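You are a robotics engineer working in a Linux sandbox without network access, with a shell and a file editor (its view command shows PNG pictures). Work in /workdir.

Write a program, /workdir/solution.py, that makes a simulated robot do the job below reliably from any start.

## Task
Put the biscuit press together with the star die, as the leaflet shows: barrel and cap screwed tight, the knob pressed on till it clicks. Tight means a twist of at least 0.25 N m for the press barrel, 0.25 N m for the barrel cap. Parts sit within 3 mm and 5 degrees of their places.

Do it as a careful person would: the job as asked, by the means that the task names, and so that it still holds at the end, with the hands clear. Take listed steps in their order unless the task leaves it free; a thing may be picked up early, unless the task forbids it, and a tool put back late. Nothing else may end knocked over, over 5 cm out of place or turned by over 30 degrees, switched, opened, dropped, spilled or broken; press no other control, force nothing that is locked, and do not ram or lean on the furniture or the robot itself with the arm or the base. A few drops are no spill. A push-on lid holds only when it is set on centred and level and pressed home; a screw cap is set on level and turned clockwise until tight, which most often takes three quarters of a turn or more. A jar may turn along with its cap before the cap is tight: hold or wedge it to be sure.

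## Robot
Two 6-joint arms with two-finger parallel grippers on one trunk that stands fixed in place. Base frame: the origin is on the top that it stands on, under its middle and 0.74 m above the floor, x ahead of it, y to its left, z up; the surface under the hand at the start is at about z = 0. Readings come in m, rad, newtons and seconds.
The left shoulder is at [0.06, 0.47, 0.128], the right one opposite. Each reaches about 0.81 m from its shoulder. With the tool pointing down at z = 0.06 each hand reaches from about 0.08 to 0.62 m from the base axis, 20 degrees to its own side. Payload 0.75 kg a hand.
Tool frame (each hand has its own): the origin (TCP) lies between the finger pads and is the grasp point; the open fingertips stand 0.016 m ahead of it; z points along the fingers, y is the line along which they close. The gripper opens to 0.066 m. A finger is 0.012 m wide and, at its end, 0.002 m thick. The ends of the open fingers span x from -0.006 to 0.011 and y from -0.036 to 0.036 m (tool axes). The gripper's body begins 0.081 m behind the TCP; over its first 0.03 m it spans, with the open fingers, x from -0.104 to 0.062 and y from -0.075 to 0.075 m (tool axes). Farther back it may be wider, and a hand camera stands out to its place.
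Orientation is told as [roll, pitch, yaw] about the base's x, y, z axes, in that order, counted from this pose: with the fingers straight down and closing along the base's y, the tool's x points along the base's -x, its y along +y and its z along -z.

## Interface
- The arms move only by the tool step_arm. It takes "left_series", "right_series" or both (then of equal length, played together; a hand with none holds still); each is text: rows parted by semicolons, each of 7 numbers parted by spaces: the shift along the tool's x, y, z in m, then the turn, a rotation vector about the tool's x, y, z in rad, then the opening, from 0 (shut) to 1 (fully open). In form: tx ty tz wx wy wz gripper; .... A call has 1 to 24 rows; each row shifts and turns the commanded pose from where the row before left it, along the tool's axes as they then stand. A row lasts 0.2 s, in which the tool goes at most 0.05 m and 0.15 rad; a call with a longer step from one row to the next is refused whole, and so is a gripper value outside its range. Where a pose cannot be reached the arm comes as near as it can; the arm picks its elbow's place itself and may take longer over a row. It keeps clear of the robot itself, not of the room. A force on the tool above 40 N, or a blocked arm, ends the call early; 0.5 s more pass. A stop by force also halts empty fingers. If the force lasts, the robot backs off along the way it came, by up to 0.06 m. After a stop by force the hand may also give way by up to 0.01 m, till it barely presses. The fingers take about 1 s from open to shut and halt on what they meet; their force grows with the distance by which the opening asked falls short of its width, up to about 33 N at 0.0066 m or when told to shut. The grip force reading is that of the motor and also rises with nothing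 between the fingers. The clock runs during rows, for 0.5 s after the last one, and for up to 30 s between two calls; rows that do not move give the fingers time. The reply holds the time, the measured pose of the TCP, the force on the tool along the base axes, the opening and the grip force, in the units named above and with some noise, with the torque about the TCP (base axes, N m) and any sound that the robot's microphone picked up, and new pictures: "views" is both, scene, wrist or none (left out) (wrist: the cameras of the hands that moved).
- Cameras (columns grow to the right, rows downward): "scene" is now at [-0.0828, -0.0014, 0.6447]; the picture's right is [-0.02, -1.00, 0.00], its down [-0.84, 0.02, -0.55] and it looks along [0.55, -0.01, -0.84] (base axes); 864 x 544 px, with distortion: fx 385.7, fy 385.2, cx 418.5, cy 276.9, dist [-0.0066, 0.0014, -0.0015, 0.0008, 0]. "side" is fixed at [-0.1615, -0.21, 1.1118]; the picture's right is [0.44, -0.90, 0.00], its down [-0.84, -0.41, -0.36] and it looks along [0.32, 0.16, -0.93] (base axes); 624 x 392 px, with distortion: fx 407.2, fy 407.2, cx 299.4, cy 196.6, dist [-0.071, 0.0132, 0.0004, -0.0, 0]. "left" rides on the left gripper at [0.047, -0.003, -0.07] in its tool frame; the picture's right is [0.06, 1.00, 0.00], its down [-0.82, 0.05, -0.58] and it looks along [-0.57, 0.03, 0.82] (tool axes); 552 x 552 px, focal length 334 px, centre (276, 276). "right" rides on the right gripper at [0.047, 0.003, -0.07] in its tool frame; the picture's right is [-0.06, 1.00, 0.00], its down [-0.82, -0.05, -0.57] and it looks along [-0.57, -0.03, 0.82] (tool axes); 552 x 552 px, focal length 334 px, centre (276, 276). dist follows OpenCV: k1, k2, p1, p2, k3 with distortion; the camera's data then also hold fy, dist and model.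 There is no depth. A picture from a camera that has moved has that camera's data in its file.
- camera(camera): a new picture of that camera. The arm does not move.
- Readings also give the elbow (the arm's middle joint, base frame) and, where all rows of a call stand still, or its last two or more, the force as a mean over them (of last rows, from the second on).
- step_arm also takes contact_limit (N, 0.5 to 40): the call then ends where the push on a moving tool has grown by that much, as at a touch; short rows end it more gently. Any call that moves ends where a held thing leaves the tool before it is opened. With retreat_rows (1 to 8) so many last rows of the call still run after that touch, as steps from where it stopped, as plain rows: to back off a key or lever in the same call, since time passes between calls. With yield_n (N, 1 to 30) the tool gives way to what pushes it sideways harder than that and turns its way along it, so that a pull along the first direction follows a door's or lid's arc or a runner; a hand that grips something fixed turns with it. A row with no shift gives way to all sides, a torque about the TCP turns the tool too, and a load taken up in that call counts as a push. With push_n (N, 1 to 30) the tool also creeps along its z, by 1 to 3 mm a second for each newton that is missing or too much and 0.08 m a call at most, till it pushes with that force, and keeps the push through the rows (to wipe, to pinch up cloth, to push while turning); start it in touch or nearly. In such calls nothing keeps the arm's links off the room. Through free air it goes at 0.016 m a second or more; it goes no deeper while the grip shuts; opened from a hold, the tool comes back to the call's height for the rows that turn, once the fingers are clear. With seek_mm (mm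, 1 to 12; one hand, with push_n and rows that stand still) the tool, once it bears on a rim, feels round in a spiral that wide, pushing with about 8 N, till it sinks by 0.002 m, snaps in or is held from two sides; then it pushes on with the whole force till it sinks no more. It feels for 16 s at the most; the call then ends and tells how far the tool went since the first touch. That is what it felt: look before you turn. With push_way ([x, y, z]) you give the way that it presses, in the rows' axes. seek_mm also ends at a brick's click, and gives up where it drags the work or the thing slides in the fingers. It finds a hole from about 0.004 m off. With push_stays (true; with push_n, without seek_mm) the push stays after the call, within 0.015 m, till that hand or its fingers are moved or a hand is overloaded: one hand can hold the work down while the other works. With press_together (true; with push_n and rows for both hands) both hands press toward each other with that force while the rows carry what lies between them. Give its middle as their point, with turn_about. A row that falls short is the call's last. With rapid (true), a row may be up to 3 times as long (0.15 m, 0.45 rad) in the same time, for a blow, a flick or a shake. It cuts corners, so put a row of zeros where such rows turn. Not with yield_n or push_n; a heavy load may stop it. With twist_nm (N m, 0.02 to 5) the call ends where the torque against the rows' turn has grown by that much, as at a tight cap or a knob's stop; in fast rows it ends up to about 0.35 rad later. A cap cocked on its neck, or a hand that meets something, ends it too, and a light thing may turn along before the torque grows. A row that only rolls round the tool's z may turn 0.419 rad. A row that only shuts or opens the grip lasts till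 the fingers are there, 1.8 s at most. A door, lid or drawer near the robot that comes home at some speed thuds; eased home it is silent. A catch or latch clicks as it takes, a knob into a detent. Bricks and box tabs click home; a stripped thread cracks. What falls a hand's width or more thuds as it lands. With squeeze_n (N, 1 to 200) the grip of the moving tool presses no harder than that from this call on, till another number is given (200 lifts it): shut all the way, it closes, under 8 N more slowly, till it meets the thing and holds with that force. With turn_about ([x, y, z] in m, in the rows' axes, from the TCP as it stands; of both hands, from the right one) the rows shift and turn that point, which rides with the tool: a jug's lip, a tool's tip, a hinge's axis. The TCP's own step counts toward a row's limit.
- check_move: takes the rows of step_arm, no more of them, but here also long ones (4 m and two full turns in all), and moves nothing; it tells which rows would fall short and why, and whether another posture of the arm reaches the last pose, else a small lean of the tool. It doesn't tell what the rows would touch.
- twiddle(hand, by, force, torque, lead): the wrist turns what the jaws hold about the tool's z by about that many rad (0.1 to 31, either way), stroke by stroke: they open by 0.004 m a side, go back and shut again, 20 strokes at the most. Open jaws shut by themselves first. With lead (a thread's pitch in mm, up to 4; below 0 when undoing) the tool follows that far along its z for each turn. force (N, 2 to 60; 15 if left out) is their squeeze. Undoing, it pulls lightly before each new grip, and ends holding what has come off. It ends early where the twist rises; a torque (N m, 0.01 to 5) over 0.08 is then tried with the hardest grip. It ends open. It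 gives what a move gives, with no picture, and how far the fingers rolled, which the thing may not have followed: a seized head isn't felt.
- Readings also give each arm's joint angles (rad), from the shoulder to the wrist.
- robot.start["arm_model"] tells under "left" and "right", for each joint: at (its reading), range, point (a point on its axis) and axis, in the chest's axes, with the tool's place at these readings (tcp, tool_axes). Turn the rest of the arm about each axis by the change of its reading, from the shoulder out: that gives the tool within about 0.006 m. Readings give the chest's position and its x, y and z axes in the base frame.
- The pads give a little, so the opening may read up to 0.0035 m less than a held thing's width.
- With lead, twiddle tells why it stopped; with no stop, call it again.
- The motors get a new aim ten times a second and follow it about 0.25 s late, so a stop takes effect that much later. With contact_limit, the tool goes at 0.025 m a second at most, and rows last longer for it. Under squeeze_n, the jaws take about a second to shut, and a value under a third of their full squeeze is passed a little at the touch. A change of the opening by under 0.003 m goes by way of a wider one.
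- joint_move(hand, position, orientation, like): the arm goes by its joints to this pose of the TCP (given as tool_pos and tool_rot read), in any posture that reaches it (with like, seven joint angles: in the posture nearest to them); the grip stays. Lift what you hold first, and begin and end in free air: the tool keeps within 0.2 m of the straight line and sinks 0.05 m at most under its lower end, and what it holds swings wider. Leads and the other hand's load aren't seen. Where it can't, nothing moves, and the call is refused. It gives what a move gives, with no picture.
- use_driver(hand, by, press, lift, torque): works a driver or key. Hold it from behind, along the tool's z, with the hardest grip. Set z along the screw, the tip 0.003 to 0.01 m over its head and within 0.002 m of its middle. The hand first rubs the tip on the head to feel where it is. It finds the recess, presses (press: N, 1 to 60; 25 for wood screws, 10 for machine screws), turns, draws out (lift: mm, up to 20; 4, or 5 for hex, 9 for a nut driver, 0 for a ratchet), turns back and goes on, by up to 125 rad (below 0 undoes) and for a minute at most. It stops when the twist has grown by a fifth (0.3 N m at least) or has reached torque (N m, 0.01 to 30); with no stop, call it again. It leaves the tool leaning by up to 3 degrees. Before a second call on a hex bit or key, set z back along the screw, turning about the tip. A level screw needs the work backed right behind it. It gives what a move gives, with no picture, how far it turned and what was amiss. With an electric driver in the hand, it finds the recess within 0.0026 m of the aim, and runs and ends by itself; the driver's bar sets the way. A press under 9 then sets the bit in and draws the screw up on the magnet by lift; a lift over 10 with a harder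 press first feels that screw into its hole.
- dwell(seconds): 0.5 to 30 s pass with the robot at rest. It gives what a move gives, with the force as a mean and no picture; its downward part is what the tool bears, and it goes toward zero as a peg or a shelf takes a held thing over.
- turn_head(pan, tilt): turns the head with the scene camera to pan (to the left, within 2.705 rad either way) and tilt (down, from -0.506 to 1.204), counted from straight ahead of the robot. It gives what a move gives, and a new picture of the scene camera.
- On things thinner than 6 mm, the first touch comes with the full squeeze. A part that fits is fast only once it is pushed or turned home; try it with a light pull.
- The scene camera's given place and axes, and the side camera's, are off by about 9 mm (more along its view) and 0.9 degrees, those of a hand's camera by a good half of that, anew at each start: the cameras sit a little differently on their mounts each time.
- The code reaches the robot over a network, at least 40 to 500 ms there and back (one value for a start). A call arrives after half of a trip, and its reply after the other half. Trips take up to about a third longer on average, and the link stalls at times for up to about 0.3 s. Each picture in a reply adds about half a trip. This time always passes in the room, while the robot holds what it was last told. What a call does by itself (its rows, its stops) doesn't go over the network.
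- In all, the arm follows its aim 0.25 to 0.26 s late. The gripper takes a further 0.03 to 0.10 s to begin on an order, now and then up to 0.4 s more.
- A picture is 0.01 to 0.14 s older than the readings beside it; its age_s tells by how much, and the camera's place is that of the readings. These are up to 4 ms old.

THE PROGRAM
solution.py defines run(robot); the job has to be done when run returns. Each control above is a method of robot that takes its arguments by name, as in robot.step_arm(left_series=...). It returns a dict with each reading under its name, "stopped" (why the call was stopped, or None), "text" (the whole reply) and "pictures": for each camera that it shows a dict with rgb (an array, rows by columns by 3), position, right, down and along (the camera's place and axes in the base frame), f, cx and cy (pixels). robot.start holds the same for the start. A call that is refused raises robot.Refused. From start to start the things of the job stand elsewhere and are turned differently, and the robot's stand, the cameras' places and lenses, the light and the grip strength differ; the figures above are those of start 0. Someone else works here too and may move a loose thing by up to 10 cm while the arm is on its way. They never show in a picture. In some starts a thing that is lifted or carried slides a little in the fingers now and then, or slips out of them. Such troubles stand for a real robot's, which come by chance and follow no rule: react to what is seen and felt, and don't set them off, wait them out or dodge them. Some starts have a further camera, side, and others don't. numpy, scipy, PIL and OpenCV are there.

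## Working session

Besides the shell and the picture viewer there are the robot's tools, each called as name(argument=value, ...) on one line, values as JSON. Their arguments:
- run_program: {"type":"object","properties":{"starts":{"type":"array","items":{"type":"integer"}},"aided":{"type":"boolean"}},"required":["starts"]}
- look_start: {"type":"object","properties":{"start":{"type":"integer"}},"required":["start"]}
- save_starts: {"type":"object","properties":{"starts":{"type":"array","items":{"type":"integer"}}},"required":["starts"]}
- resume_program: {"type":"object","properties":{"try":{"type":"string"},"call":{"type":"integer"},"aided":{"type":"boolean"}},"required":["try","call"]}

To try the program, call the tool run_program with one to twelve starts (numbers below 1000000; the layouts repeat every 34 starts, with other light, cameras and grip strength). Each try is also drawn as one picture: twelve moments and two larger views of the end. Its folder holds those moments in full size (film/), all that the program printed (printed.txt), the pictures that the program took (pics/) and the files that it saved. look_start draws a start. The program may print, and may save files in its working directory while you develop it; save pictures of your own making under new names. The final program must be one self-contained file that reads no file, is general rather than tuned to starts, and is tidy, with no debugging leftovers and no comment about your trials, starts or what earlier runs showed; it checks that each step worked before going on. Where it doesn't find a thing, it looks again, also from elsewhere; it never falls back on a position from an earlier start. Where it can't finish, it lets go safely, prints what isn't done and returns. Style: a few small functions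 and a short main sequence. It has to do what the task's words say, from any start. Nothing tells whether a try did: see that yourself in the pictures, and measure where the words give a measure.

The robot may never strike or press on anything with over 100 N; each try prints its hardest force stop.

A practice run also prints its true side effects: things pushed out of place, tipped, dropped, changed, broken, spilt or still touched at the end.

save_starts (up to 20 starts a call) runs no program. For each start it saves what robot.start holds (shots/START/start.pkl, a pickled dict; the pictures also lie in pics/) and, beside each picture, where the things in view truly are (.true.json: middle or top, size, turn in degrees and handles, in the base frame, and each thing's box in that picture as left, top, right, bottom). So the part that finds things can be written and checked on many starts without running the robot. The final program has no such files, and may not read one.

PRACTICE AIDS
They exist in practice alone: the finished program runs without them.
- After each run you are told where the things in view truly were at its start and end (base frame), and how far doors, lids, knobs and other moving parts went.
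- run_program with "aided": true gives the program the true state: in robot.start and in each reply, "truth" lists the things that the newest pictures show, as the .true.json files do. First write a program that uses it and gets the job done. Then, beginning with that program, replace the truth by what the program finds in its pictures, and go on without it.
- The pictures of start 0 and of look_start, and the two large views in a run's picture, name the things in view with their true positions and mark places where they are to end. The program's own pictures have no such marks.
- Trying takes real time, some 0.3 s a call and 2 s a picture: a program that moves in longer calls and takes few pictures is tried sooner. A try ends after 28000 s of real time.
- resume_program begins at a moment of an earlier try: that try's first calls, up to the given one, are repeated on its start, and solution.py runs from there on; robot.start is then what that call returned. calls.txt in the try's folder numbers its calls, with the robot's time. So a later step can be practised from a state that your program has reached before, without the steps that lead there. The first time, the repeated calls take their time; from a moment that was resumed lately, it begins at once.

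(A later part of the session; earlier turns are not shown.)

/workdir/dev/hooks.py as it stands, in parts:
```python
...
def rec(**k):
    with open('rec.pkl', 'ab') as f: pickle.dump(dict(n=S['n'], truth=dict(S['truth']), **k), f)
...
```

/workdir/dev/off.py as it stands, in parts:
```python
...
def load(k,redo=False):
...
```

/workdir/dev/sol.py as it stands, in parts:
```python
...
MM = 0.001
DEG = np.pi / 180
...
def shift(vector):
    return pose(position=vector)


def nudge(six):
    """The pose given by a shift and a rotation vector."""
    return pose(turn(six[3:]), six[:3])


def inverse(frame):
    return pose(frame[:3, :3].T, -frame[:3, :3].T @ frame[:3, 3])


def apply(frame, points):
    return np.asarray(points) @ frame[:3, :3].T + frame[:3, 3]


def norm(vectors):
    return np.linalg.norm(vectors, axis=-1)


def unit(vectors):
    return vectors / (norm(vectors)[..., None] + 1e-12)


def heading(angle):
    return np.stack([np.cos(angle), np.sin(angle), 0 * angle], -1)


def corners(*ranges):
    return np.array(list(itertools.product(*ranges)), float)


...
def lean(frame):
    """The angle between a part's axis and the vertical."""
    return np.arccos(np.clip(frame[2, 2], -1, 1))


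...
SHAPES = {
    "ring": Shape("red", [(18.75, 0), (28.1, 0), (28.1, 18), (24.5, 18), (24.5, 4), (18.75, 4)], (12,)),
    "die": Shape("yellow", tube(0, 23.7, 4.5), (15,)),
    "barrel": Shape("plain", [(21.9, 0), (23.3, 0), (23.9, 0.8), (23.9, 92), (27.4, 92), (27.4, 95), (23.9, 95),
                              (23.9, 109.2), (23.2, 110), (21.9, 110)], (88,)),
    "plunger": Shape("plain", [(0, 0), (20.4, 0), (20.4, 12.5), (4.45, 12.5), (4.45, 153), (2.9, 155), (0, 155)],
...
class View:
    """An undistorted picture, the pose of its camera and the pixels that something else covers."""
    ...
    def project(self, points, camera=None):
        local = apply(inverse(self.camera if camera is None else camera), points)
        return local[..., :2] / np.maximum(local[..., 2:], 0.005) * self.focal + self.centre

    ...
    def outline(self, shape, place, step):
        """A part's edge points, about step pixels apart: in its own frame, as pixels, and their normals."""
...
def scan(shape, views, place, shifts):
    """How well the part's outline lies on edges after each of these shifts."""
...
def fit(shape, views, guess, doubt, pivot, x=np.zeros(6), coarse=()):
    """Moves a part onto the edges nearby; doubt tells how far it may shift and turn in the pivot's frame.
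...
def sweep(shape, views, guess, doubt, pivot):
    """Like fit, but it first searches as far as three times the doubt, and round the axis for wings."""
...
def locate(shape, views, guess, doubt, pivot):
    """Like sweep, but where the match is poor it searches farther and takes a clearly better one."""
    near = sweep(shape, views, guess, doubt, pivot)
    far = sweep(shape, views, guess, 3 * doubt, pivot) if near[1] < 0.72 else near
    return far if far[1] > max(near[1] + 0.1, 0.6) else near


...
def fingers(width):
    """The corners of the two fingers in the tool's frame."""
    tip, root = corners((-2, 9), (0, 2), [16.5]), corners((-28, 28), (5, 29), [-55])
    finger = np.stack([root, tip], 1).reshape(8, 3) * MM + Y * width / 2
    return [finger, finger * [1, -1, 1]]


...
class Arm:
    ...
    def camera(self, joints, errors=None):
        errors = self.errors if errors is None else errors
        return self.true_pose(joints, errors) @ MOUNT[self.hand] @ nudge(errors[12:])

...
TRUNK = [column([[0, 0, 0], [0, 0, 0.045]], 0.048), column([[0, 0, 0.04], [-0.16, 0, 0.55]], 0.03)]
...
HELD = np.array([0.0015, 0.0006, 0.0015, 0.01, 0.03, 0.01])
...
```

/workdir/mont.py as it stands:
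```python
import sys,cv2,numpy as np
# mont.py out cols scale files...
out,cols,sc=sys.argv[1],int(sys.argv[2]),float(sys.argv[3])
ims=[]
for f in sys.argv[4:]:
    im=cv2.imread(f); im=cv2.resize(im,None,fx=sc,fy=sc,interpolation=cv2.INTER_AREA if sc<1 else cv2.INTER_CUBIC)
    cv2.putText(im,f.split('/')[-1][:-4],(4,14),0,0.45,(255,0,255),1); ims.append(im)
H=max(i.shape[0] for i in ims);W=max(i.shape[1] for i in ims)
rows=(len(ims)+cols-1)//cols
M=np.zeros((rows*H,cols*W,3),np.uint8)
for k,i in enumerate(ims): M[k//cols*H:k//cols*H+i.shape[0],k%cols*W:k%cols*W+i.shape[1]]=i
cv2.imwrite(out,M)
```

View /workdir/v/a.png

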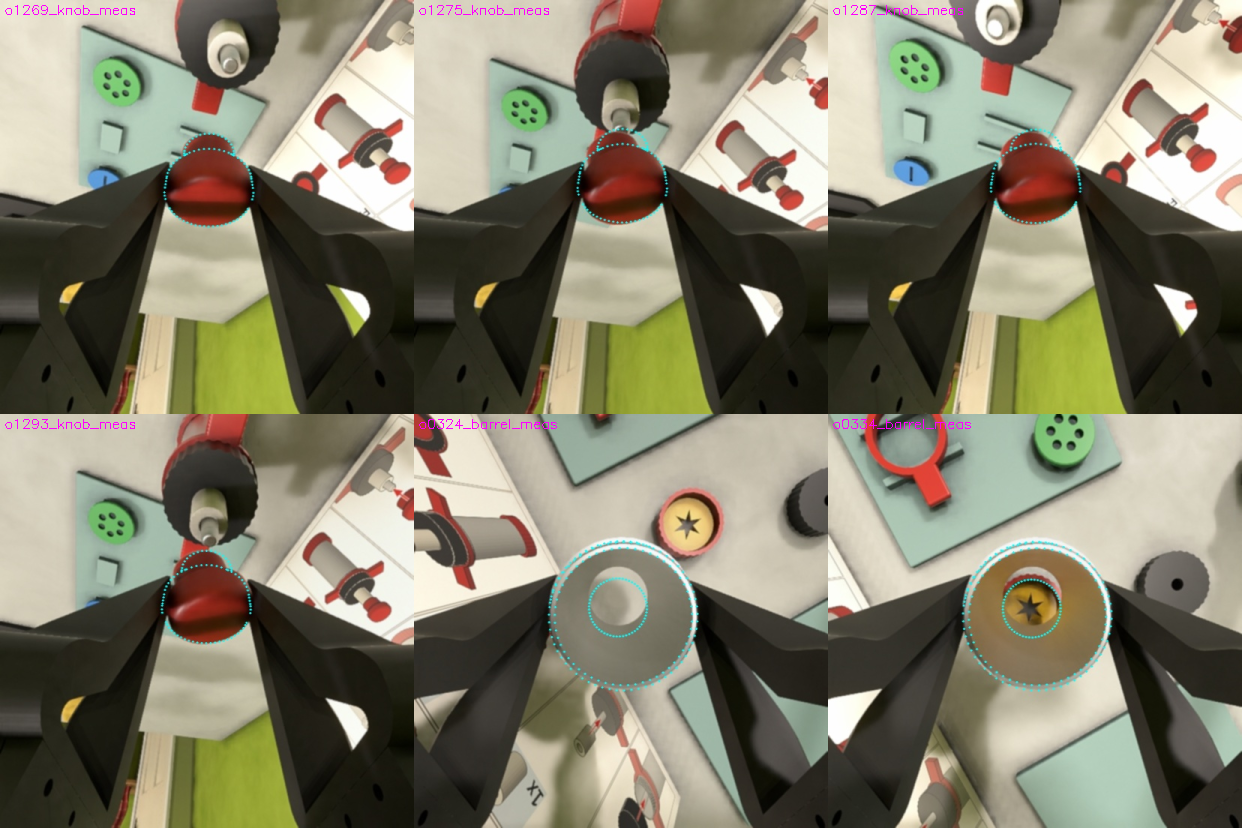

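View /workdir/v/b.png

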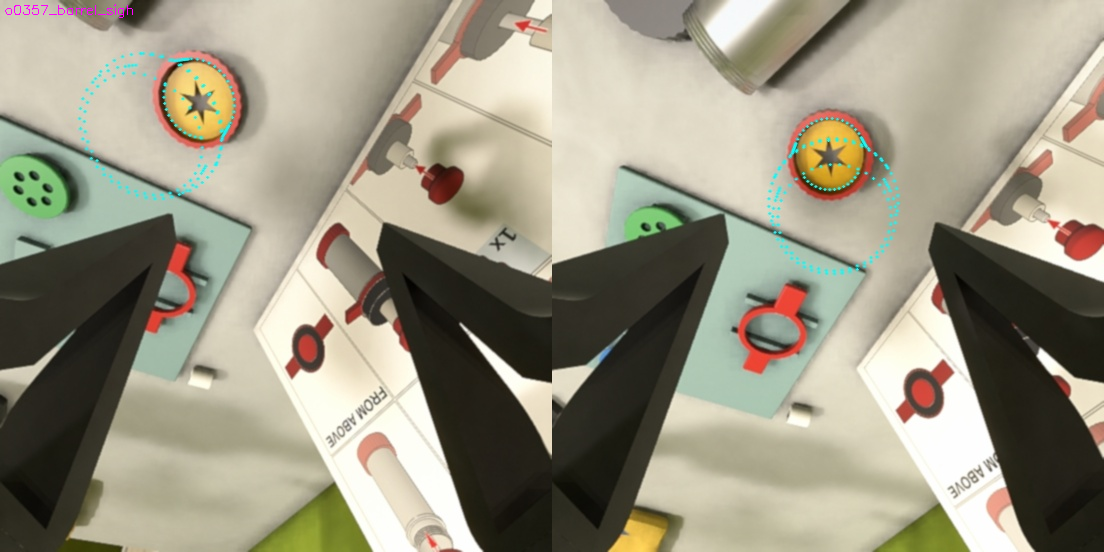

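```bash
cd /workdir && awk '$1>=415 && $1<=500' runs/042_start53/log.txt | cut -c1-170; echo; awk '$1>=250 && $1<=330' runs/042_start66/log.txt | cut -c1-330;  R=runs/042_start; python3 mont.py v/a.png 1 0.8 ${R}53/o0455_barrel_sigh.jpg ${R}66/o0305_ring_sigh.jpg
```

```text
 417  575   grasp plunger left tilt -85 q [-2.  -0.1  2.5  0.3  0.9 -2.1]
 426  586     sight plunger [140.8 260.9  20.1] tilt [-56.9  -2.2] moved [ 0.6 -0.8 -0.8] share 0.91 
 443  603     creep left left 1.0 miss [ 0.2  0.2 -1. ] calls 12 F [-2.9  1.4 22.8] q [-2.  -0.1  2.5  0.3  0.9 -2.1]
 444  604     grip left w 8.0 gf 28.0 moved [0.1 0.5 0.1] F [-2.8  1.8 22.5]
 447  607     measure plunger [143.3 266.6  60.9] tilt [-56.8  -2. ] moved [0.5 0.2 0.4] share 0.81 
 452  614     measure plunger [ 97.3  95.4 150.7] tilt [ 0.2 -1.3] moved [-0.2  0.2  0.1] share 0.91 
 455  618     measure plunger [160.5   4.6 149.3] tilt [ 0.2 -1.3] moved [0.1 0.1 0.1] share 0.88 
 455  618     sight barrel [159.1   0.3   9.1] tilt [0.5 0.1] moved [-0.4 -0.6  0.1] share 0.47 0.47 0.40
 455  618 !!!! TROUBLE the barrel is not where it was expected ['attempt', 'mount', 'put_on', 'enter', 'sight']
 463  628     measure plunger [309.8 220.9  31.6] tilt [ 0.3 -0.1] moved [-0.   0.1 -0. ] share 0.91 
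 473  638     creep left left 1.8 miss [-0.2  1.5 -1.8] calls 10 F [1.1 0.5 8.3] q [-0.2  0.3  2.3 -1.4  1.6 -0.5]
 475  639     ease 8.3 -> 0.6 dz -0.0
 476  640     grip left w 21.7 gf 0.0 moved [-0.3  0.1 -0.1] F [ 0.5 -0.4  0.2]
 481  646   grasp plunger left tilt 15 q [-0.7 -0.1  2.  -0.2  1.1  1. ]
 489  658     sight plunger [310.  219.4   8.4] tilt [-0.1  0. ] moved [-0.1  0.4  0.1] share 0.95 

 261  313     creep right left -1.2 miss [-0.4 -0.9  1.2] calls 12 F [-5.3 -7.7  2.5] q [ 1.   0.6  1.5 -0.5  0.5  2.7]
 262  315     grip right w 46.4 gf 33.2 moved [ 0.8  0.5 -0.2] F [-2.8 -3.9  2.5]
 265  318     measure barrel [407.6  41.2  48.1] tilt [  0.1 -57.2] moved [0.5 0.6 0.4] share 0.90 
 266  318   ** REFUSED joint_move it found no way there; nothing moved {'hand': 'right', 'position': [0.2956750039096424, -0.11268472254424722, 0.20256507436722546], 'orientation': [-0.2449812089407224, -1.3928913370728682, 1.5419232604694795], 'like': [0.7458046997452996, -0.12826752096168917, 0.0, 2.4134715098252855, -0.882799
 266  318 !!!! TROUBLE the right arm refused a move: it found no way there; nothing moved ['put_on', 'enter', 'inspect', 'travel', 'swing', 'call']
 271  335     measure barrel [220.5 -72.5  53.6] tilt [0.2 0.7] moved [ 0.  0. -0.] share 0.91 
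 275  339     measure barrel [ 69.2 -73.   44.3] tilt [0.1 1.7] moved [0.  0.1 0.1] share 0.90 
 275  339     sight ring [130.7  20.8  -1.9] tilt [ 0.3 -0.5] moved [ 1.7  1.6 -1.7] share 0.82 0.71 0.82
 281  347     measure barrel [129.1  21.3  35.5] tilt [0.3 0.1] moved [ 0. -0. -0.] share 0.90 
 291  356     creep right left 4.5 miss [ 0.4 -1.7 -4.5] calls 10 F [-0.2  2.6  5.9] q [ 1.4  0.3  2.3 -0.4 -0.7  0.2]
 291  356     ERR barrel [-0.4 -2.4  0.4] tool [ 0.4  0.3 -2.4] abs [ 4.4  0.4 -1.5] [ 4.7  2.7 -1.9]
 292  373   ** step_arm ['the right tool went since the first touch: [-0.0067, -0.003, -0.0032]']
 292  373     SEEK moved [-6.8 -2.9 -3.3] F [ 0.   1.7 11. ]
 295  375     ease 11.0 -> 1.7 dz -0.2
 296  376     grip right w 60.2 gf 0.1 moved [-1.5 -1.1 -1.8] F [0.1 3.3 0.4]
 297  378     route m 0.015 2 ends -11 33 inspect
 305  388     sight ring [127.4  17.8  -2. ] tilt [ 0.3 -0.5] moved [-3.3 -3.  -0.1] share 0.49 0.49 0.55
 305  388 !!!! TROUBLE the ring is not where it was expected ['mount', 'confirm', 'sits', 'sight']
 317  401     sight ring [122.2  17.5  -0.4] tilt [ 0.3 -0.4] moved [-8.5 -3.3  1.5] share 0.75 0.61 0.75
 317  401     sight barrel [122.2  17.2  15.1] tilt [0. 0.] moved [ 0.  -0.3  0.5] share 0.89 
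 317  401    SITS barrel True
 317  401 STEP 3 screw the barrel tight cpu 69
 318  404 checkpoint call 318
 322  408   worker left [-30.  40.  80.] [-0.3  1.  -0.2]
```

View /workdir/v/a.png

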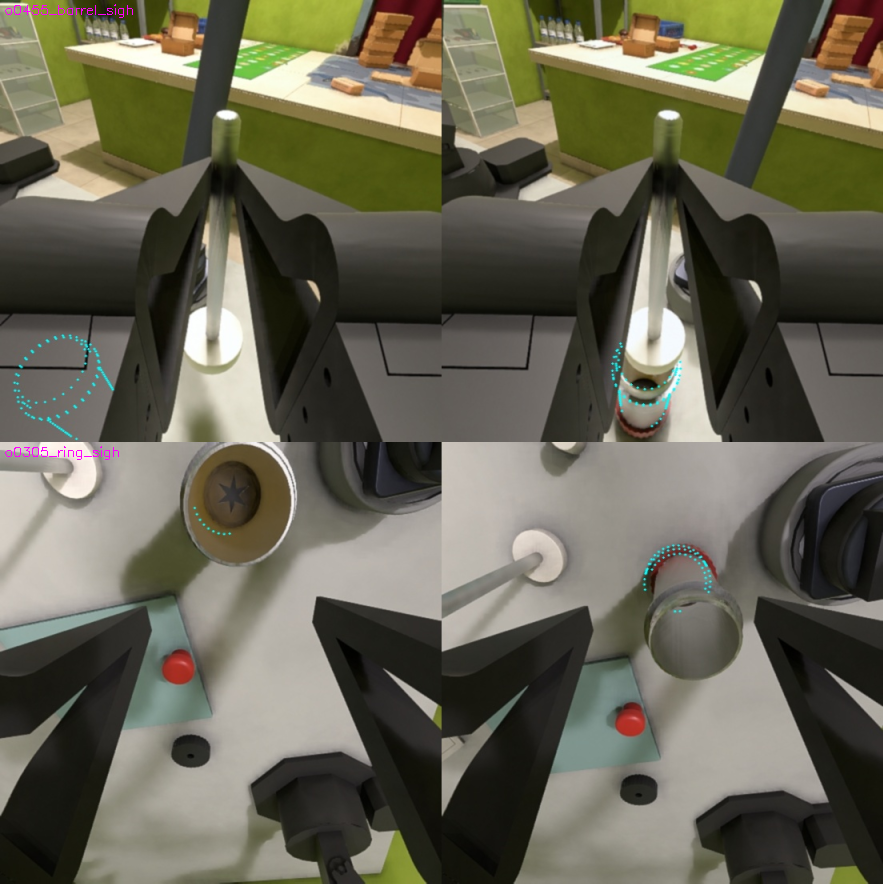

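```bash
cd /workdir
cat > dev/rp.py <<'E'
"""replay recorded locate calls"""
import sys, pickle, glob, json, numpy as np, cv2
sys.path.insert(0, '/workdir/dev')
import sol
from sol import *
np.set_printoptions(precision=1, suppress=True, linewidth=200)
TRUE = {'ring': 'die ring', 'die': 'star die', 'barrel': 'press barrel', 'plunger': 'plunger', 'grip': 'finger grip', 'cap': 'barrel cap', 'sleeve': 'stop sleeve', 'knob': 'plunger knob'}
def recs(d):
    out = []
    with open(d + '/rec.pkl', 'rb') as f:
        while True:
            try: out.append(pickle.load(f))
            except EOFError: return out
def picfile(d, n):
    return [f for f in glob.glob('%s/pics/%03d_*' % (d, n)) if not f.endswith('json')][0]
def view(d, n, camera, covered=None, scr=()):
    f = picfile(d, n); j = json.load(open(f[:-4] + '.json'))
    j['rgb'] = cv2.imread(f)[..., ::-1]
    v = View(j); v.camera = camera
    if covered is not None: v.covered = np.unpackbits(covered)[:v.covered.size].reshape(v.covered.shape)
    v.screens = [(SHAPES[a], p) for a, p in scr]
    return v
def views(d, r):
    return [view(d, *a) for a in zip(r['pics'], r['cameras'], r['covered'], r['screens'])]
def draw(vs, shape, T, T2=None):
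    ims = []
    for v in vs:
        im = np.ascontiguousarray(np.clip(v.rgb, 0, 255).astype(np.uint8)[..., ::-1])
        for P, c in ((T, (255, 255, 0)), (T2, (0, 255, 255))):
            if P is not None:
                for u in v.outline(shape, P, 6)[1]: cv2.circle(im, tuple(np.round(np.clip(u, -999, 1999) * 16).astype(int)), 14, c, -1, cv2.LINE_AA, 4)
        ims.append(im)
    return np.hstack(ims)
E
ls runs/042_start48/pics | head -8; ls runs/042_start48/pics | wc -l; python3 - <<'E'
import sys; sys.path.insert(0,'/workdir/dev')
from rp import *
d='/workdir/runs/042_start48'
for r in recs(d):
    if r['kind']=='locate' and r['who']=='measure_load':
        t=r['truth'].get(TRUE[r['name']]); P=r['pivot']
        print(r['n'],r['pics'],r['name'],'true in tool',apply(inverse(P),t['centre'])*1e3,'est',apply(inverse(P)@r['place'],SHAPES[r['name']].middle)*1e3,'axis',(inverse(P)@r['place'])[:3,2]/DEG,'%.2f'%r['share'])
print(t)
E
```

```text
000_left.json
000_left.png
000_right.json
000_right.png
000_scene.json
000_scene.png
000_side.json
000_side.png
398
197 [46] ring true in tool [ 1.4 -1.   8.8] est [1.1 0.5 8. ] axis [  0.3  -0.2 -57.3] 0.79
203 [47] ring true in tool [ 0.5 -1.3  9.1] est [1.1 0.6 7.9] axis [  0.2  -0.2 -57.3] 0.79
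256 [53] die true in tool [ 2.  -0.9 12.5] est [ 2.4  0.6 12.8] axis [  0.2  -0.3 -57.3] 0.75
260 [54] die true in tool [ 2.2 -0.8 12.4] est [ 1.3  0.8 13.3] axis [ -0.5  -0.4 -57.3] 0.79
263 [55] die true in tool [ 3.4 -1.  12.8] est [ 2.1  0.6 13.1] axis [  0.4  -0.4 -57.3] 0.83
269 [56] die true in tool [ 3.3 -1.  12.8] est [ 2.2  0.5 13.1] axis [  0.5  -0.4 -57.3] 0.85
317 [62] barrel true in tool [-18.3   1.7  35.2] est [-18.6  -0.1  35.9] axis [ 28.6  -0.3 -49.7] 0.90
324 [63] barrel true in tool [-17.3  -1.6  37.2] est [-20.2  -0.   36.3] axis [ 29.1  -0.4 -49.4] 0.61
327 [64] barrel true in tool [-17.8  -1.6  37.4] est [-20.6   0.   36.2] axis [ 29.4  -0.5 -49.2] 0.63
334 [65] barrel true in tool [-17.6  -1.3  37.4] est [-20.6  -0.1  36.2] axis [ 29.4  -0.3 -49.2] 0.74
442 [83] barrel true in tool [-17.9   2.2  34.5] est [-19.    0.3  36.4] axis [ 29.   -0.2 -49.4] 0.90
447 [84] barrel true in tool [-19.7  -0.9  35.7] est [-18.9   0.2  36.6] axis [ 28.9  -0.2 -49.5] 0.89
450 [85] barrel true in tool [-20.7  -1.2  36.3] est [-18.8   0.2  36.5] axis [ 28.9  -0.1 -49.5] 0.87
457 [86] barrel true in tool [-20.2  -2.5  35.6] est [-19.1   0.1  35.8] axis [ 29.   -0.  -49.4] 0.74
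567 [104] barrel true in tool [ 1.4  1.3 40.4] est [ 1.1  0.  40.2] axis [  0.4   0.8 -57.3] 0.80
633 [106] barrel true in tool [ 0.6  0.5 40.6] est [ 1.   0.3 39.9] axis [  0.4   0.5 -57.3] 0.81
684 [112] plunger true in tool [-26.   -0.6  54.8] est [-22.9   1.6  55.7] axis [ 28.6   0.2 -49.7] 0.73
688 [113] plunger true in tool [-24.6  -1.   56.3] est [-23.9   2.5  55.3] axis [ 28.6  -0.1 -49.7] 0.84
691 [114] plunger true in tool [-24.1  -1.6  55.6] est [-24.    2.8  55.4] axis [ 28.7  -0.2 -49.6] 0.87
697 [115] plunger true in tool [-25.3  -1.3  55.9] est [-24.1   2.6  55.3] axis [ 28.8  -0.2 -49.5] 0.85
769 [121] grip true in tool [ 1.1 -0.1  8.8] est [0.7 0.5 8.5] axis [-14.4  -0.  -55.5] 0.68
775 [122] grip true in tool [ 0.7 -0.5  9.4] est [0.6 0.5 8.7] axis [-14.2   0.3 -55.5] 0.64
779 [123] grip true in tool [ 0.7 -0.8  9.4] est [0.3 0.5 9.6] axis [-13.1   0.  -55.8] 0.66
786 [124] grip true in tool [ 1.  -1.4  8.9] est [0.3 0.5 9.5] axis [-13.2  -0.1 -55.8] 0.63
849 [130] cap true in tool [ 2.5 -1.4 10.2] est [ 2.1 -0.3  9.8] axis [ 15.   -0.3 -55.3] 0.62
855 [131] cap true in tool [ 0.3 -1.4 10.1] est [ 1.8 -0.3 10.3] axis [ 15.5  -0.3 -55.2] 0.66
858 [132] cap true in tool [ 0.5 -1.2  9.7] est [ 1.8 -0.3 10.3] axis [ 15.9  -0.3 -55.1] 0.66
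864 [133] cap true in tool [ 0.4 -0.9  9.9] est [ 1.7 -0.2 10.4] axis [ 16.1  -0.3 -55. ] 0.67
1122 [151] sleeve true in tool [2.5 0.1 9.9] est [ 1.6  0.7 10.7] axis [ 39.9   0.5 -41.1] 0.72
1132 [152] sleeve true in tool [ 1.8 -0.1 10.3] est [ 1.6  0.5 10.9] axis [ 39.5   0.6 -41.5] 0.77
1181 [157] sleeve true in tool [ 2.9 -0.   9.6] est [2.5 0.5 9.4] axis [ 15.7  -0.1 -55.1] 0.72
1186 [158] sleeve true in tool [2.2 1.3 9.1] est [2.4 0.4 9.1] axis [ 15.5   0.1 -55.2] 0.71
1189 [159] sleeve true in tool [2.8 1.1 9.5] est [2.3 0.3 9.2] axis [ 15.6   0.1 -55.1] 0.70
1196 [160] sleeve true in tool [ 3.2  1.  10.1] est [2.5 0.4 9. ] axis [ 15.1  -0.1 -55.3] 0.79
1261 [166] knob true in tool [ 4.8 -0.8 12.7] est [ 3.8 -0.2 13. ] axis [-14.7  -0.1 -55.4] 0.81
1266 [167] knob true in tool [ 2.7  1.8 13.7] est [ 4.2 -0.2 13. ] axis [-14.6  -0.  -55.4] 0.79
1269 [168] knob true in tool [ 2.3  1.9 13.6] est [ 4.1 -0.2 13.2] axis [-14.4   0.  -55.5] 0.82
1275 [169] knob true in tool [ 3.5  1.  15. ] est [ 5.7 -0.6 13.7] axis [-15.    0.1 -55.3] 0.42
1284 [170] knob true in tool [ 3.1 -0.1 15.5] est [ 5.5 -0.7 13.7] axis [-14.3   0.2 -55.5] 0.43
1287 [171] knob true in tool [ 2.4 -0.1 14.7] est [ 5.6 -0.8 13.6] axis [-14.    0.3 -55.6] 0.45
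1293 [172] knob true in tool [ 2.1  1.  13.4] est [ 3.  -1.2 12.8] axis [-12.9   0.4 -55.8] 0.40
1301 [173] knob true in tool [ 3.2 -2.2 10.4] est [ 2.3 -1.2 11.7] axis [-13.2   0.4 -55.7] 0.38
1307 [174] knob true in tool [ 3.3 -1.8 10.6] est [ 2.2 -1.2 11.8] axis [-13.2   0.4 -55.7] 0.40
1405 [190] knob true in tool [ 5.  -0.6 13.3] est [ 4.1 -0.3 13.3] axis [-15.    0.1 -55.3] 0.79
1410 [191] knob true in tool [ 3.4  1.3 14.5] est [ 4.3 -0.3 13.4] axis [-14.9   0.1 -55.3] 0.76
1413 [192] knob true in tool [ 3.1  1.3 14.3] est [ 4.4 -0.3 13.3] axis [-15.1   0.1 -55.3] 0.79
1419 [193] knob true in tool [ 3.4  1.6 14.1] est [ 4.3 -0.2 13.4] axis [-14.9   0.  -55.3] 0.78
{'name': 'plunger knob', 'centre': [0.25, -0.009, 0.196], 'size': [0.034, 0.034, 0.029], 'yaw': -43.0, 'tilt': 1, 'foot_top_z': [0.181, 0.211]}
```

```bash
cd /workdir && cat > dev/t7.py <<'E'
"""convergence of in-hand locate from slid guesses"""
from rp import *
import time, importlib
which = sys.argv[1]; step = int(sys.argv[2])
def old(shape, vs, guess, pivot): return locate(shape, vs, guess, HELD, pivot)
SLID = np.array([0.003, 0.002, 0.003, 0.1, 0.1, 0.1])
def multi(shape, vs, guess, pivot):
    near = sweep(shape, vs, guess, HELD, pivot)
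    if near[1] > 0.85: return near
    res = [sweep(shape, vs, guess, SLID * [1, 1, 1, .3, .3, .3], pivot)]
    for a in np.arange(8) * np.pi / 4:
        for t in (6, 14):
            x = np.r_[0, 0, 0, (inverse(pivot) @ guess)[:3, :3] @ heading(np.array(a + t)) * t * DEG]
            res.append(fit(shape, vs, guess, SLID, pivot, x, (10, 7, 5, 4)))
    far = max(res, key=lambda r: r[1])
    return far if far[1] > near[1] + 0.05 else near
def grid(shape, vs, guess, pivot):
    near = sweep(shape, vs, guess, HELD, pivot)
    if near[1] > 0.85: return near
    res = []
    shifts = corners(*[np.arange(-6, 6.1, 1) * MM] * 2, [-3 * MM, 0, 3 * MM]) @ vs[0].camera[:3, :3].T
    tries = []
    for tilt in corners(*[np.arange(-15, 16, 3) * DEG] * 2, [0]):
        if norm(tilt) > 16.5 * DEG: continue
        x = np.r_[0, 0, 0, (inverse(pivot) @ guess)[:3, :3] @ tilt]
        sc = scan(shape, vs, pivot @ nudge(x) @ inverse(pivot) @ guess, shifts)
        x[:3] = shifts[sc.argmax()] @ pivot[:3, :3]; tries.append((sc.max(), x))
    for _, x in sorted(tries, key=lambda t: -t[0])[:6]:
        res.append(fit(shape, vs, guess, SLID, pivot, x, (5, 4)))
    far = max(res, key=lambda r: r[1])
    return far if far[1] > near[1] + 0.05 else near
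def new(shape, vs, guess, pivot): return locate(shape, vs, guess, HELD, pivot)
rng = np.random.default_rng(0); stat = {}; k = 0; t0 = time.time()
for d in sorted(glob.glob('/workdir/runs/042_start*')):
    for r in recs(d):
        if r['kind'] == 'locate' and r['who'] == 'measure_load' and r['share'] > (0.6 if r['name'] in ('grip', 'cap') else .7) and not (d.endswith('50') and r['name'] == 'knob') and not (d.endswith('48') and r['n'] == 334):
            k += 1
            if k % step: continue
            shape, vs, P = SHAPES[r['name']], views(d, r), r['pivot'] @ shift(Z * .008)
            x = np.r_[unit(rng.normal(size=3)) * rng.uniform(0, 5) * MM, unit(rng.normal(size=3)) * rng.uniform(0, 16) * DEG]
            if len(sys.argv) > 3: x *= 0
            guess = P @ nudge(x) @ inverse(P) @ r['place']
            T, s = globals()[which](shape, vs, guess, P)
            e = inverse(r['place']) @ T
            ok = norm(e[:2, 3]) < 1.5 * MM and lean(e) < 3 * DEG and abs(e[2, 3]) < 2.5 * MM
            stat.setdefault(r['name'], []).append(ok)
            if not ok and which != 'old': print(d[-2:], r['n'], r['name'], x[:3] * 1e3, x[3:] / DEG, '->', e[:3, 3] * 1e3, round(lean(e) / DEG, 1), '%.2f vs %.2f' % (s, r['share']))
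print({n: '%d/%d' % (sum(v), len(v)) for n, v in stat.items()}, (time.time() - t0) / (k // step))
E
cd dev; export OMP_NUM_THREADS=1 OPENBLAS_NUM_THREADS=1; python3 t7.py old 3; (python3 t7.py multi 3 > m1.txt &  python3 t7.py grid 3 > m2.txt; wait); cat m1.txt; echo; cat m2.txt
```

```text
Traceback (most recent call last):
  File "/workdir/dev/t7.py", line 39, in <module>
    shape, vs, P = SHAPES[r['name']], views(d, r), r['pivot'] @ shift(Z * .008)
                                      ~~~~~^^^^^^
  File "/workdir/dev/rp.py", line 24, in views
    return [view(d, *a) for a in zip(r['pics'], r['cameras'], r['covered'], r['screens'])]
            ~~~~^^^^^^^
  File "/workdir/dev/rp.py", line 17, in view
    f = picfile(d, n); j = json.load(open(f[:-4] + '.json'))
  File "/workdir/dev/rp.py", line 15, in picfile
    return [f for f in glob.glob('%s/pics/%03d_*' % (d, n)) if not f.endswith('json')][0]
           ~~~~~~~~~~~~~~~~~~~~~~~~~~~~~~~~~~~~~~~~~~~~~~~~~~~~~~~~~~~~~~~~~~~~~~~~~~~^^^
IndexError: list index out of range
Traceback (most recent call last):
  File "/workdir/dev/t7.py", line 39, in <module>
    shape, vs, P = SHAPES[r['name']], views(d, r), r['pivot'] @ shift(Z * .008)
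                                      ~~~~~^^^^^^
  File "/workdir/dev/rp.py", line 24, in views
    return [view(d, *a) for a in zip(r['pics'], r['cameras'], r['covered'], r['screens'])]
            ~~~~^^^^^^^
  File "/workdir/dev/rp.py", line 17, in view
    f = picfile(d, n); j = json.load(open(f[:-4] + '.json'))
  File "/workdir/dev/rp.py", line 15, in picfile
    return [f for f in glob.glob('%s/pics/%03d_*' % (d, n)) if not f.endswith('json')][0]
           ~~~~~~~~~~~~~~~~~~~~~~~~~~~~~~~~~~~~~~~~~~~~~~~~~~~~~~~~~~~~~~~~~~~~~~~~~~~^^^
IndexError: list index out of range
Traceback (most recent call last):
  File "/workdir/dev/t7.py", line 39, in <module>
    shape, vs, P = SHAPES[r['name']], views(d, r), r['pivot'] @ shift(Z * .008)
                                      ~~~~~^^^^^^
  File "/workdir/dev/rp.py", line 24, in views
    return [view(d, *a) for a in zip(r['pics'], r['cameras'], r['covered'], r['screens'])]
            ~~~~^^^^^^^
  File "/workdir/dev/rp.py", line 17, in view
    f = picfile(d, n); j = json.load(open(f[:-4] + '.json'))
  File "/workdir/dev/rp.py", line 15, in picfile
    return [f for f in glob.glob('%s/pics/%03d_*' % (d, n)) if not f.endswith('json')][0]
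           ~~~~~~~~~~~~~~~~~~~~~~~~~~~~~~~~~~~~~~~~~~~~~~~~~~~~~~~~~~~~~~~~~~~~~~~~~~~^^^
IndexError: list index out of range
```

```bash
cd /workdir && ls runs/042_start48/pics | grep png | sed -n '1,12p;28,52p' | tr '\n' ' '; echo; ls runs/042_start48/pics | grep png | tail -3; grep -n "camera\|turn_head" runs/042_start48/calls.txt | sed -n '1,4p;26,34p' | cut -c1-100; cat runs/042_start48/pics/$(ls runs/042_start48/pics | grep json | sed -n 40p)
```

```text
000_left.png 000_right.png 000_scene.png 000_side.png 006_scene.png 008_left.png 014_left.png 018_left.png 021_left.png 026_left.png 030_left.png 034_left.png 1027_right.png 104_right.png 1061_right.png 1065_right.png 1097_right.png 109_right.png 1101_right.png 1140_right.png 1144_right.png 114_right.png 1150_scene.png 1155_right.png 1158_right.png 1178_right.png 1188_right.png 118_right.png 1203_right.png 1206_right.png 1213_right.png 1217_right.png 122_right.png 1238_right.png 1243_right.png 1246_right.png 1253_right.png 
964_left.png
985_right.png
989_right.png
5:5 6.5 s turn_head
7:7 7.8 s camera
12:12 14.6 s camera
15:15 17.2 s camera
101:101 99.1 s camera
104:104 101.7 s camera
109:109 137.2 s camera
114:114 146.6 s camera
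117:117 148.8 s camera
120:120 154.2 s camera
122:122 155.5 s camera
127:127 161.9 s camera
130:130 164.7 s camera
{"position": [0.2421, -0.2759, 0.0921], "right": [0.0184, 0.998, 0.0604], "down": [0.1495, -0.0625, 0.9868], "along": [0.9886, -0.0092, -0.1503], "f": 333.5, "cx": 276.0, "cy": 276.0, "age_s": 0.117}
```

```bash
cd /workdir/dev && python3 - <<'E'
s=open('rp.py').read()
s=s.replace("""    return [f for f in glob.glob('%s/pics/%03d_*' % (d, n)) if not f.endswith('json')][0]""","""    return sorted((f for f in glob.glob('%s/pics/*.png' % d) if '/000_' not in f), key=lambda f: int(f.split('/')[-1].split('_')[0]))[n - 1]""")
open('rp.py','w').write(s)
E
export OMP_NUM_THREADS=1 OPENBLAS_NUM_THREADS=1; python3 t7.py old 3; (python3 t7.py multi 3 > m1.txt &  python3 t7.py grid 3 > m2.txt; wait); cat m1.txt; echo; cat m2.txt
```

```text
{'ring': '1/3', 'die': '5/13', 'barrel': '1/15', 'plunger': '4/13', 'grip': '4/10', 'cap': '4/12', 'sleeve': '3/8', 'knob': '7/9'} 0.425396244209933
47 279 barrel [-1.5 -0.9  1.2] [-0.9  9.3 -4.5] -> [ 6.1  1.  -0.5] 3.6 0.67 vs 0.91
47 408 barrel [ 3.8  0.4 -3.1] [-2.5  1.2 -5.6] -> [-4.  -1.6  0.6] 2.6 0.58 vs 0.75
47 732 cap [ 0.1  0.1 -0.2] [-1.9 -5.1  7.5] -> [ 0.5 -0.8 -1.4] 4.2 0.59 vs 0.68
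48 256 die [ 0.9 -0.7  4.6] [  4.1 -14.3   0.3] -> [ 0.   1.7 -4. ] 10.8 0.71 vs 0.75
48 269 die [ 2.3 -1.4  4.2] [-4.6  6.5  0.3] -> [-0.  -0.1 -0.8] 3.5 0.80 vs 0.85
48 688 plunger [ 0.1 -0.5 -1.1] [ 3.9  7.6 -1.3] -> [-8.7  1.2  0.8] 3.7 0.86 vs 0.84
48 1132 sleeve [-0.5 -0.9 -1. ] [ 4.  14.8 -0.2] -> [4.  2.2 1.6] 12.0 0.49 vs 0.77
50 259 die [3.3 1.9 2.2] [11.7  4.7  7.8] -> [-0.1  0.  -1.2] 4.0 0.70 vs 0.78
50 603 grip [-1.4  4.1  0.4] [-11.6   8.5  -2.9] -> [-0.7 -0.7  0.6] 14.0 0.45 vs 0.71
53 192 die [ 0.3 -0.1  0.2] [15.4  1.7 -3.4] -> [ 0.4  0.1 -0.5] 9.2 0.60 vs 0.77
53 205 die [-1.1 -4.2  0.7] [ 8.4 -7.3  6.3] -> [ 0.   0.2 -1.6] 5.4 0.75 vs 0.80
53 529 plunger [-0.3  0.3 -0.5] [  6.7   7.9 -10. ] -> [3.  0.7 0.5] 1.6 0.63 vs 0.91
53 685 cap [-3.6  0.8  0.5] [ -2.6 -11.3   1. ] -> [ 0.8  1.5 -1.9] 7.4 0.57 vs 0.63
57 535 grip [-2.9 -1.6  2.5] [ 1.5  7.9 -7.4] -> [ 1.   1.8 -0.9] 4.8 0.56 vs 0.66
57 636 cap [ 3.9 -2.4 -1. ] [ 5.   0.8 15. ] -> [ 0.8 -0.8  0.5] 6.8 0.69 vs 0.75
59 631 cap [-0.5 -0.7 -0.4] [ 4.9  1.5 -3.7] -> [-0.3 -0.7  0.2] 4.1 0.58 vs 0.69
62 255 die [ 0.8 -2.4  4.1] [-1.2  3.6 -7.3] -> [ 0.1  0.2 -1.3] 4.6 0.76 vs 0.73
62 270 die [ 2.8  1.  -3.6] [ 2.9  0.7 -0. ] -> [-0.1 -0.1 -0.8] 3.4 0.76 vs 0.77
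66 208 die [ 1.  -0.9 -0.1] [-0.9 -7.1 -7.7] -> [-0.1  0.3 -1.6] 5.6 0.77 vs 0.75
66 271 barrel [-1.8  1.1 -2.6] [ 0.2 -5.4  2.8] -> [ 5.7  5.7 -0.4] 4.8 0.65 vs 0.91
{'ring': '3/3', 'die': '5/13', 'barrel': '12/15', 'plunger': '11/13', 'grip': '8/10', 'cap': '8/12', 'sleeve': '7/8', 'knob': '9/9'} 0.673422003366861

47 732 cap [ 0.1  0.1 -0.2] [-1.9 -5.1  7.5] -> [ 0.5 -0.8 -1.4] 4.2 0.59 vs 0.68
48 256 die [ 0.9 -0.7  4.6] [  4.1 -14.3   0.3] -> [-0.   1.7 -4. ] 10.8 0.72 vs 0.75
48 786 grip [-0.   0.1  0.3] [5.4 2.8 3.2] -> [-1.1  1.3 -0.2] 4.0 0.57 vs 0.63
53 192 die [ 0.3 -0.1  0.2] [15.4  1.7 -3.4] -> [-0.  -0.1 -0.7] 4.1 0.68 vs 0.77
53 205 die [-1.1 -4.2  0.7] [ 8.4 -7.3  6.3] -> [-0.   0.2 -1.6] 5.3 0.74 vs 0.80
53 685 cap [-3.6  0.8  0.5] [ -2.6 -11.3   1. ] -> [ 0.8  1.6 -1.9] 7.4 0.57 vs 0.63
57 205 die [ 2.9  0.5 -0.5] [-1.6 -0.2 14.3] -> [ 0.  -0.  -1.1] 4.9 0.73 vs 0.73
57 636 cap [ 3.9 -2.4 -1. ] [ 5.   0.8 15. ] -> [ 0.7 -0.8  0.4] 6.8 0.71 vs 0.75
59 631 cap [-0.5 -0.7 -0.4] [ 4.9  1.5 -3.7] -> [-0.3 -0.7  0.2] 4.1 0.58 vs 0.69
66 208 die [ 1.  -0.9 -0.1] [-0.9 -7.1 -7.7] -> [-0.1  0.3 -1.6] 5.6 0.77 vs 0.75
{'ring': '3/3', 'die': '8/13', 'barrel': '15/15', 'plunger': '13/13', 'grip': '9/10', 'cap': '8/12', 'sleeve': '8/8', 'knob': '9/9'} 1.1940580850624176
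```

```bash
cd /workdir/dev && cat > t8.py <<'E'
from rp import *
SLID = np.array([0.003, 0.002, 0.003, 0.1, 0.1, 0.1])
names = sys.argv[1:]
for d in sorted(glob.glob('/workdir/runs/042_start*')):
    for r in recs(d):
        if r['kind'] == 'locate' and r['who'] == 'measure_load' and r['name'] in names:
            shape, vs, P = SHAPES[r['name']], views(d, r), r['pivot'] @ shift(Z * .008)
            T, s = fit(shape, vs, r['place'], SLID, P); T, s = fit(shape, vs, T, SLID, P)
            e = inverse(P) @ T; n = inverse(P) @ r['place']
            print(d[-2:], r['n'], r['name'], 'axis', n[:3, 2] / DEG, '->', e[:3, 2] / DEG, 'moved', (e - n)[:3, 3] * 1e3, '%.2f -> %.2f' % (r['share'], s))
E
export OMP_NUM_THREADS=1 OPENBLAS_NUM_THREADS=1; (python3 t8.py cap > m1.txt &  python3 t8.py die > m2.txt; wait); cat m1.txt; echo; head -16 m2.txt; cd ..; python3 mont.py v/a.png 3 0.75 $(ls runs/042_start47/o*cap_meas.jpg | sed -n '1p;4p') $(ls runs/042_start53/o*cap_meas.jpg | sed -n '1p;4p') $(ls runs/042_start48/o*cap_meas.jpg | sed -n '1p;4p')
```

```text
47 711 cap axis [ 14.7   0.1 -55.4] -> [ 14.7  -0.2 -55.4] moved [0.1 0.1 0.2] 0.63 -> 0.61
47 716 cap axis [ 14.9   0.1 -55.3] -> [ 14.8  -0.2 -55.4] moved [ 0.2  0.2 -0.1] 0.62 -> 0.62
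47 719 cap axis [ 15.    0.1 -55.3] -> [ 14.5   0.5 -55.4] moved [ 0.3 -0.  -0.2] 0.60 -> 0.64
47 726 cap axis [ 12.8   0.3 -55.8] -> [ 11.5   1.  -56.1] moved [ 0.3  0.  -0.1] 0.72 -> 0.63
47 732 cap axis [ 12.7   0.3 -55.9] -> [ 12.1   1.  -56. ] moved [-0.1  0.   0.1] 0.68 -> 0.55
48 849 cap axis [ 15.   -0.3 -55.3] -> [ 16.8  -0.4 -54.8] moved [-0.6  0.   0.5] 0.62 -> 0.65
48 855 cap axis [ 15.5  -0.3 -55.2] -> [ 17.2  -0.8 -54.6] moved [-0.8  0.1  0.5] 0.66 -> 0.69
48 858 cap axis [ 15.9  -0.3 -55.1] -> [ 16.7  -0.7 -54.8] moved [-0.3  0.1  0.2] 0.66 -> 0.66
48 864 cap axis [ 16.1  -0.3 -55. ] -> [ 18.3  -0.3 -54.3] moved [-0.9  0.   0.9] 0.67 -> 0.70
50 681 cap axis [ 14.9   0.1 -55.3] -> [ 15.   -0.9 -55.3] moved [-0.1 -0.1  0. ] 0.64 -> 0.68
50 685 cap axis [ 14.8   0.  -55.3] -> [ 15.   -0.7 -55.3] moved [-0.   0.1 -0. ] 0.65 -> 0.64
50 688 cap axis [ 14.8   0.  -55.3] -> [ 14.9  -0.3 -55.3] moved [-0.   0.   0.1] 0.68 -> 0.63
50 694 cap axis [ 15.   -0.1 -55.3] -> [ 15.9  -0.  -55.1] moved [-0.2 -0.1  0.1] 0.68 -> 0.71
53 685 cap axis [ 14.6   0.5 -55.4] -> [ 15.2   0.2 -55.2] moved [-0.3  0.2  0.2] 0.63 -> 0.67
53 691 cap axis [ 15.1   0.5 -55.3] -> [ 15.4  -0.3 -55.2] moved [ 0.   0.2 -0.1] 0.64 -> 0.68
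53 694 cap axis [ 15.6   0.5 -55.1] -> [ 15.9  -0.1 -55. ] moved [-0.   0.2 -0. ] 0.62 -> 0.62
53 700 cap axis [ 15.8   0.5 -55.1] -> [ 16.   -0.1 -55. ] moved [-0.1  0.1  0.1] 0.70 -> 0.70
57 620 cap axis [ 28.6   0.3 -49.6] -> [ 27.8  -2.2 -50.1] moved [ 0.3  0.6 -0.1] 0.69 -> 0.68
57 626 cap axis [ 28.8   0.3 -49.6] -> [ 28.5  -1.5 -49.7] moved [ 0.2  0.4 -0.2] 0.74 -> 0.76
57 629 cap axis [ 29.4   0.2 -49.2] -> [ 29.5  -2.  -49.1] moved [-0.4  0.5  0.6] 0.70 -> 0.75
57 636 cap axis [ 29.6   0.2 -49. ] -> [ 30.4  -1.5 -48.5] moved [-0.3  0.5  0.1] 0.75 -> 0.72
59 623 cap axis [ 14.5  -0.1 -55.4] -> [ 12.6  -0.8 -55.9] moved [ 0.6  0.  -0.5] 0.62 -> 0.66
59 628 cap axis [ 14.8  -0.  -55.3] -> [ 16.6   0.6 -54.8] moved [-0.4 -0.1  0.3] 0.63 -> 0.62
59 631 cap axis [ 15.1   0.  -55.3] -> [ 16.6   0.5 -54.8] moved [-0.6 -0.   0.4] 0.69 -> 0.63
59 638 cap axis [ 15.7   0.  -55.1] -> [ 17.6   0.6 -54.5] moved [-0.6 -0.2  0.4] 0.63 -> 0.64
62 683 cap axis [ -0.4   0.5 -57.3] -> [ -0.3   0.3 -57.3] moved [0.  0.  0.1] 0.71 -> 0.69
62 690 cap axis [ -0.5   0.5 -57.3] -> [ -0.7   0.4 -57.3] moved [ 0.  0. -0.] 0.68 -> 0.73
62 693 cap axis [ -0.5   0.6 -57.3] -> [ -0.5   0.9 -57.3] moved [ 0.  -0.   0.1] 0.71 -> 0.70
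62 699 cap axis [ -0.6   0.6 -57.3] -> [ -1.    0.6 -57.3] moved [ 0.  -0.  -0.1] 0.73 -> 0.72
66 651 cap axis [ -0.3  -0.1 -57.3] -> [ -0.8  -0.9 -57.3] moved [ 0.2  0.2 -0.2] 0.65 -> 0.67
66 655 cap axis [  0.2  -0.1 -57.3] -> [  0.3  -0.1 -57.3] moved [-0.  -0.   0.1] 0.67 -> 0.69
66 658 cap axis [  0.3  -0.2 -57.3] -> [  0.3  -0.3 -57.3] moved [-0.   0.   0.1] 0.69 -> 0.69
66 664 cap axis [  0.5  -0.3 -57.3] -> [  0.5  -0.3 -57.3] moved [-0.  0.  0.] 0.73 -> 0.71

47 202 die axis [  0.    0.1 -57.3] -> [  0.3  -1.8 -57.3] moved [-0.1  0.   0.5] 0.69 -> 0.68
47 207 die axis [ -0.2  -0.1 -57.3] -> [  0.8  -1.1 -57.3] moved [-0.1 -0.   0.4] 0.72 -> 0.75
47 210 die axis [ -0.9  -0.1 -57.3] -> [ -1.7  -0.3 -57.3] moved [ 0.1 -0.  -0.3] 0.74 -> 0.72
47 216 die axis [ -0.9  -0.1 -57.3] -> [ -0.7  -0.1 -57.3] moved [-0.  -0.   0.1] 0.83 -> 0.83
48 256 die axis [  0.2  -0.3 -57.3] -> [  0.6  -1.5 -57.3] moved [-0.2 -0.1  0.4] 0.75 -> 0.73
48 260 die axis [ -0.5  -0.4 -57.3] -> [ -0.7  -0.5 -57.3] moved [ 0. -0. -0.] 0.79 -> 0.79
48 263 die axis [  0.4  -0.4 -57.3] -> [  0.8  -0.4 -57.3] moved [-0.  -0.   0.1] 0.83 -> 0.83
48 269 die axis [  0.5  -0.4 -57.3] -> [  0.5  -0.5 -57.3] moved [ 0.  0. -0.] 0.85 -> 0.83
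50 259 die axis [  0.2   0.1 -57.3] -> [  0.5  -0.6 -57.3] moved [-0.2  0.   0.3] 0.78 -> 0.79
50 262 die axis [  0.4   0.  -57.3] -> [  0.4  -0.2 -57.3] moved [-0. -0.  0.] 0.83 -> 0.84
50 265 die axis [  0.6  -0.2 -57.3] -> [  0.7  -1.  -57.3] moved [-0.1 -0.1  0.1] 0.85 -> 0.84
50 271 die axis [  0.3  -0.3 -57.3] -> [  0.3  -0.3 -57.3] moved [ 0.1  0.  -0.1] 0.86 -> 0.87
53 192 die axis [  0.2   0.1 -57.3] -> [  0.4  -1.4 -57.3] moved [-0.   0.1  0.2] 0.77 -> 0.77
53 196 die axis [  0.1  -0.  -57.3] -> [  0.4  -0.6 -57.3] moved [-0. -0.  0.] 0.81 -> 0.83
53 199 die axis [ -0.3  -0.4 -57.3] -> [ -0.5  -1.6 -57.3] moved [ 0.  -0.  -0.1] 0.74 -> 0.71
53 205 die axis [ -0.3  -0.5 -57.3] -> [ -0.2  -0.7 -57.3] moved [-0. -0.  0.] 0.80 -> 0.83
```

View /workdir/v/a.png

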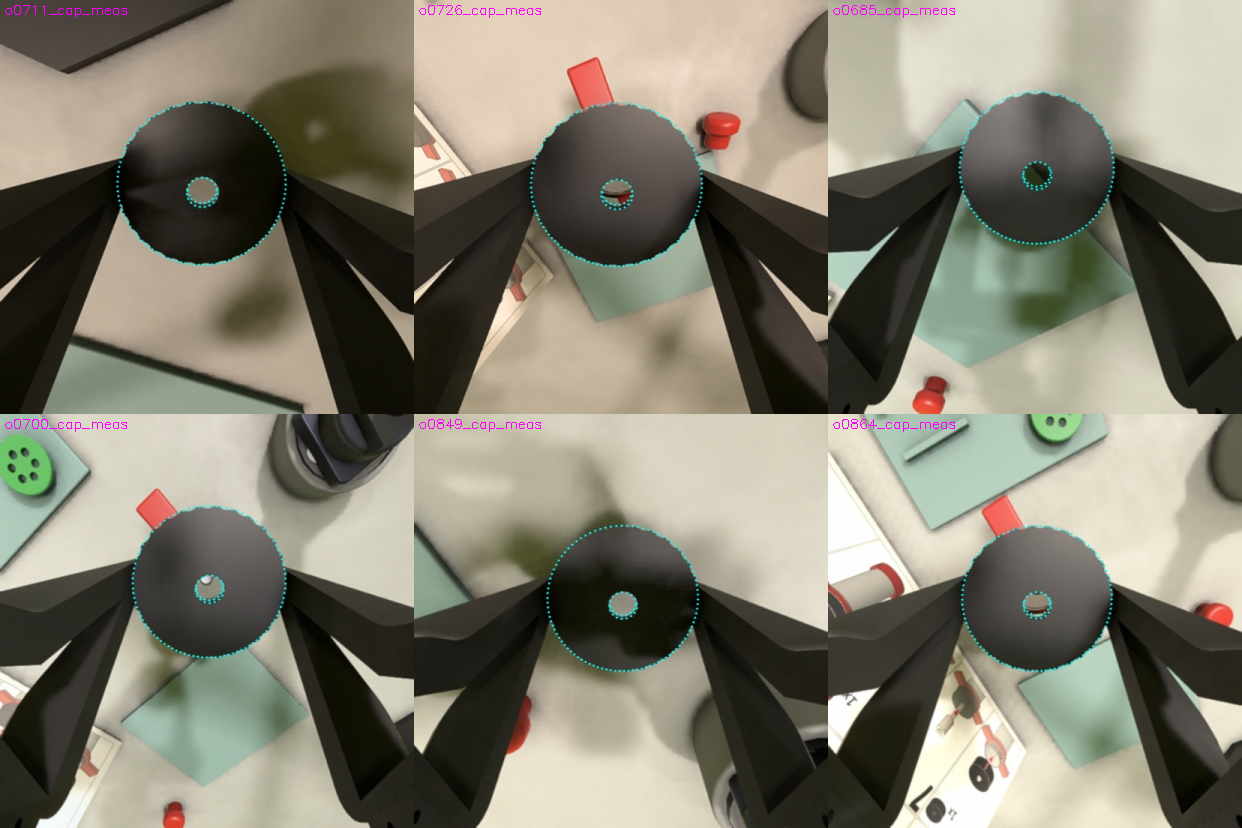

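```bash
cd /workdir/dev && cat > t9.py <<'E'
from rp import *
ims = []
for d, n, w in (('/workdir/runs/042_start53', 455, 8), ('/workdir/runs/042_start48', 1189, 19), ('/workdir/runs/042_start48', 1269, 32.1), ('/workdir/runs/042_start48', 263, 46)):
    r = next(r for r in recs(d) if r['n'] == n and r['kind'] == 'locate' and r['who'] == 'measure_load')
    v = views(d, r)[0]; im = np.ascontiguousarray(np.clip(v.rgb * 1.6, 0, 255).astype(np.uint8)[..., ::-1])
    for b, c in [(f, (0, 255, 0)) for f in fingers(w * MM)] + [((corners((-28, 28), (5, 60), (-68, float(sys.argv[1]))) + Y * w / 2) * [1, s, 1] * MM, (0, 255, 255)) for s in (1, -1)]:
        cv2.polylines(im, [cv2.convexHull(np.clip(v.project(apply(r['pivot'], b)), -5000, 5000).astype(np.int32))], True, c, 1)
    ims.append(im)
cv2.imwrite('/workdir/v/a.png', np.vstack([np.hstack(ims[:2]), np.hstack(ims[2:])]))
E
python3 t9.py -45
```

```text
(no output)
```

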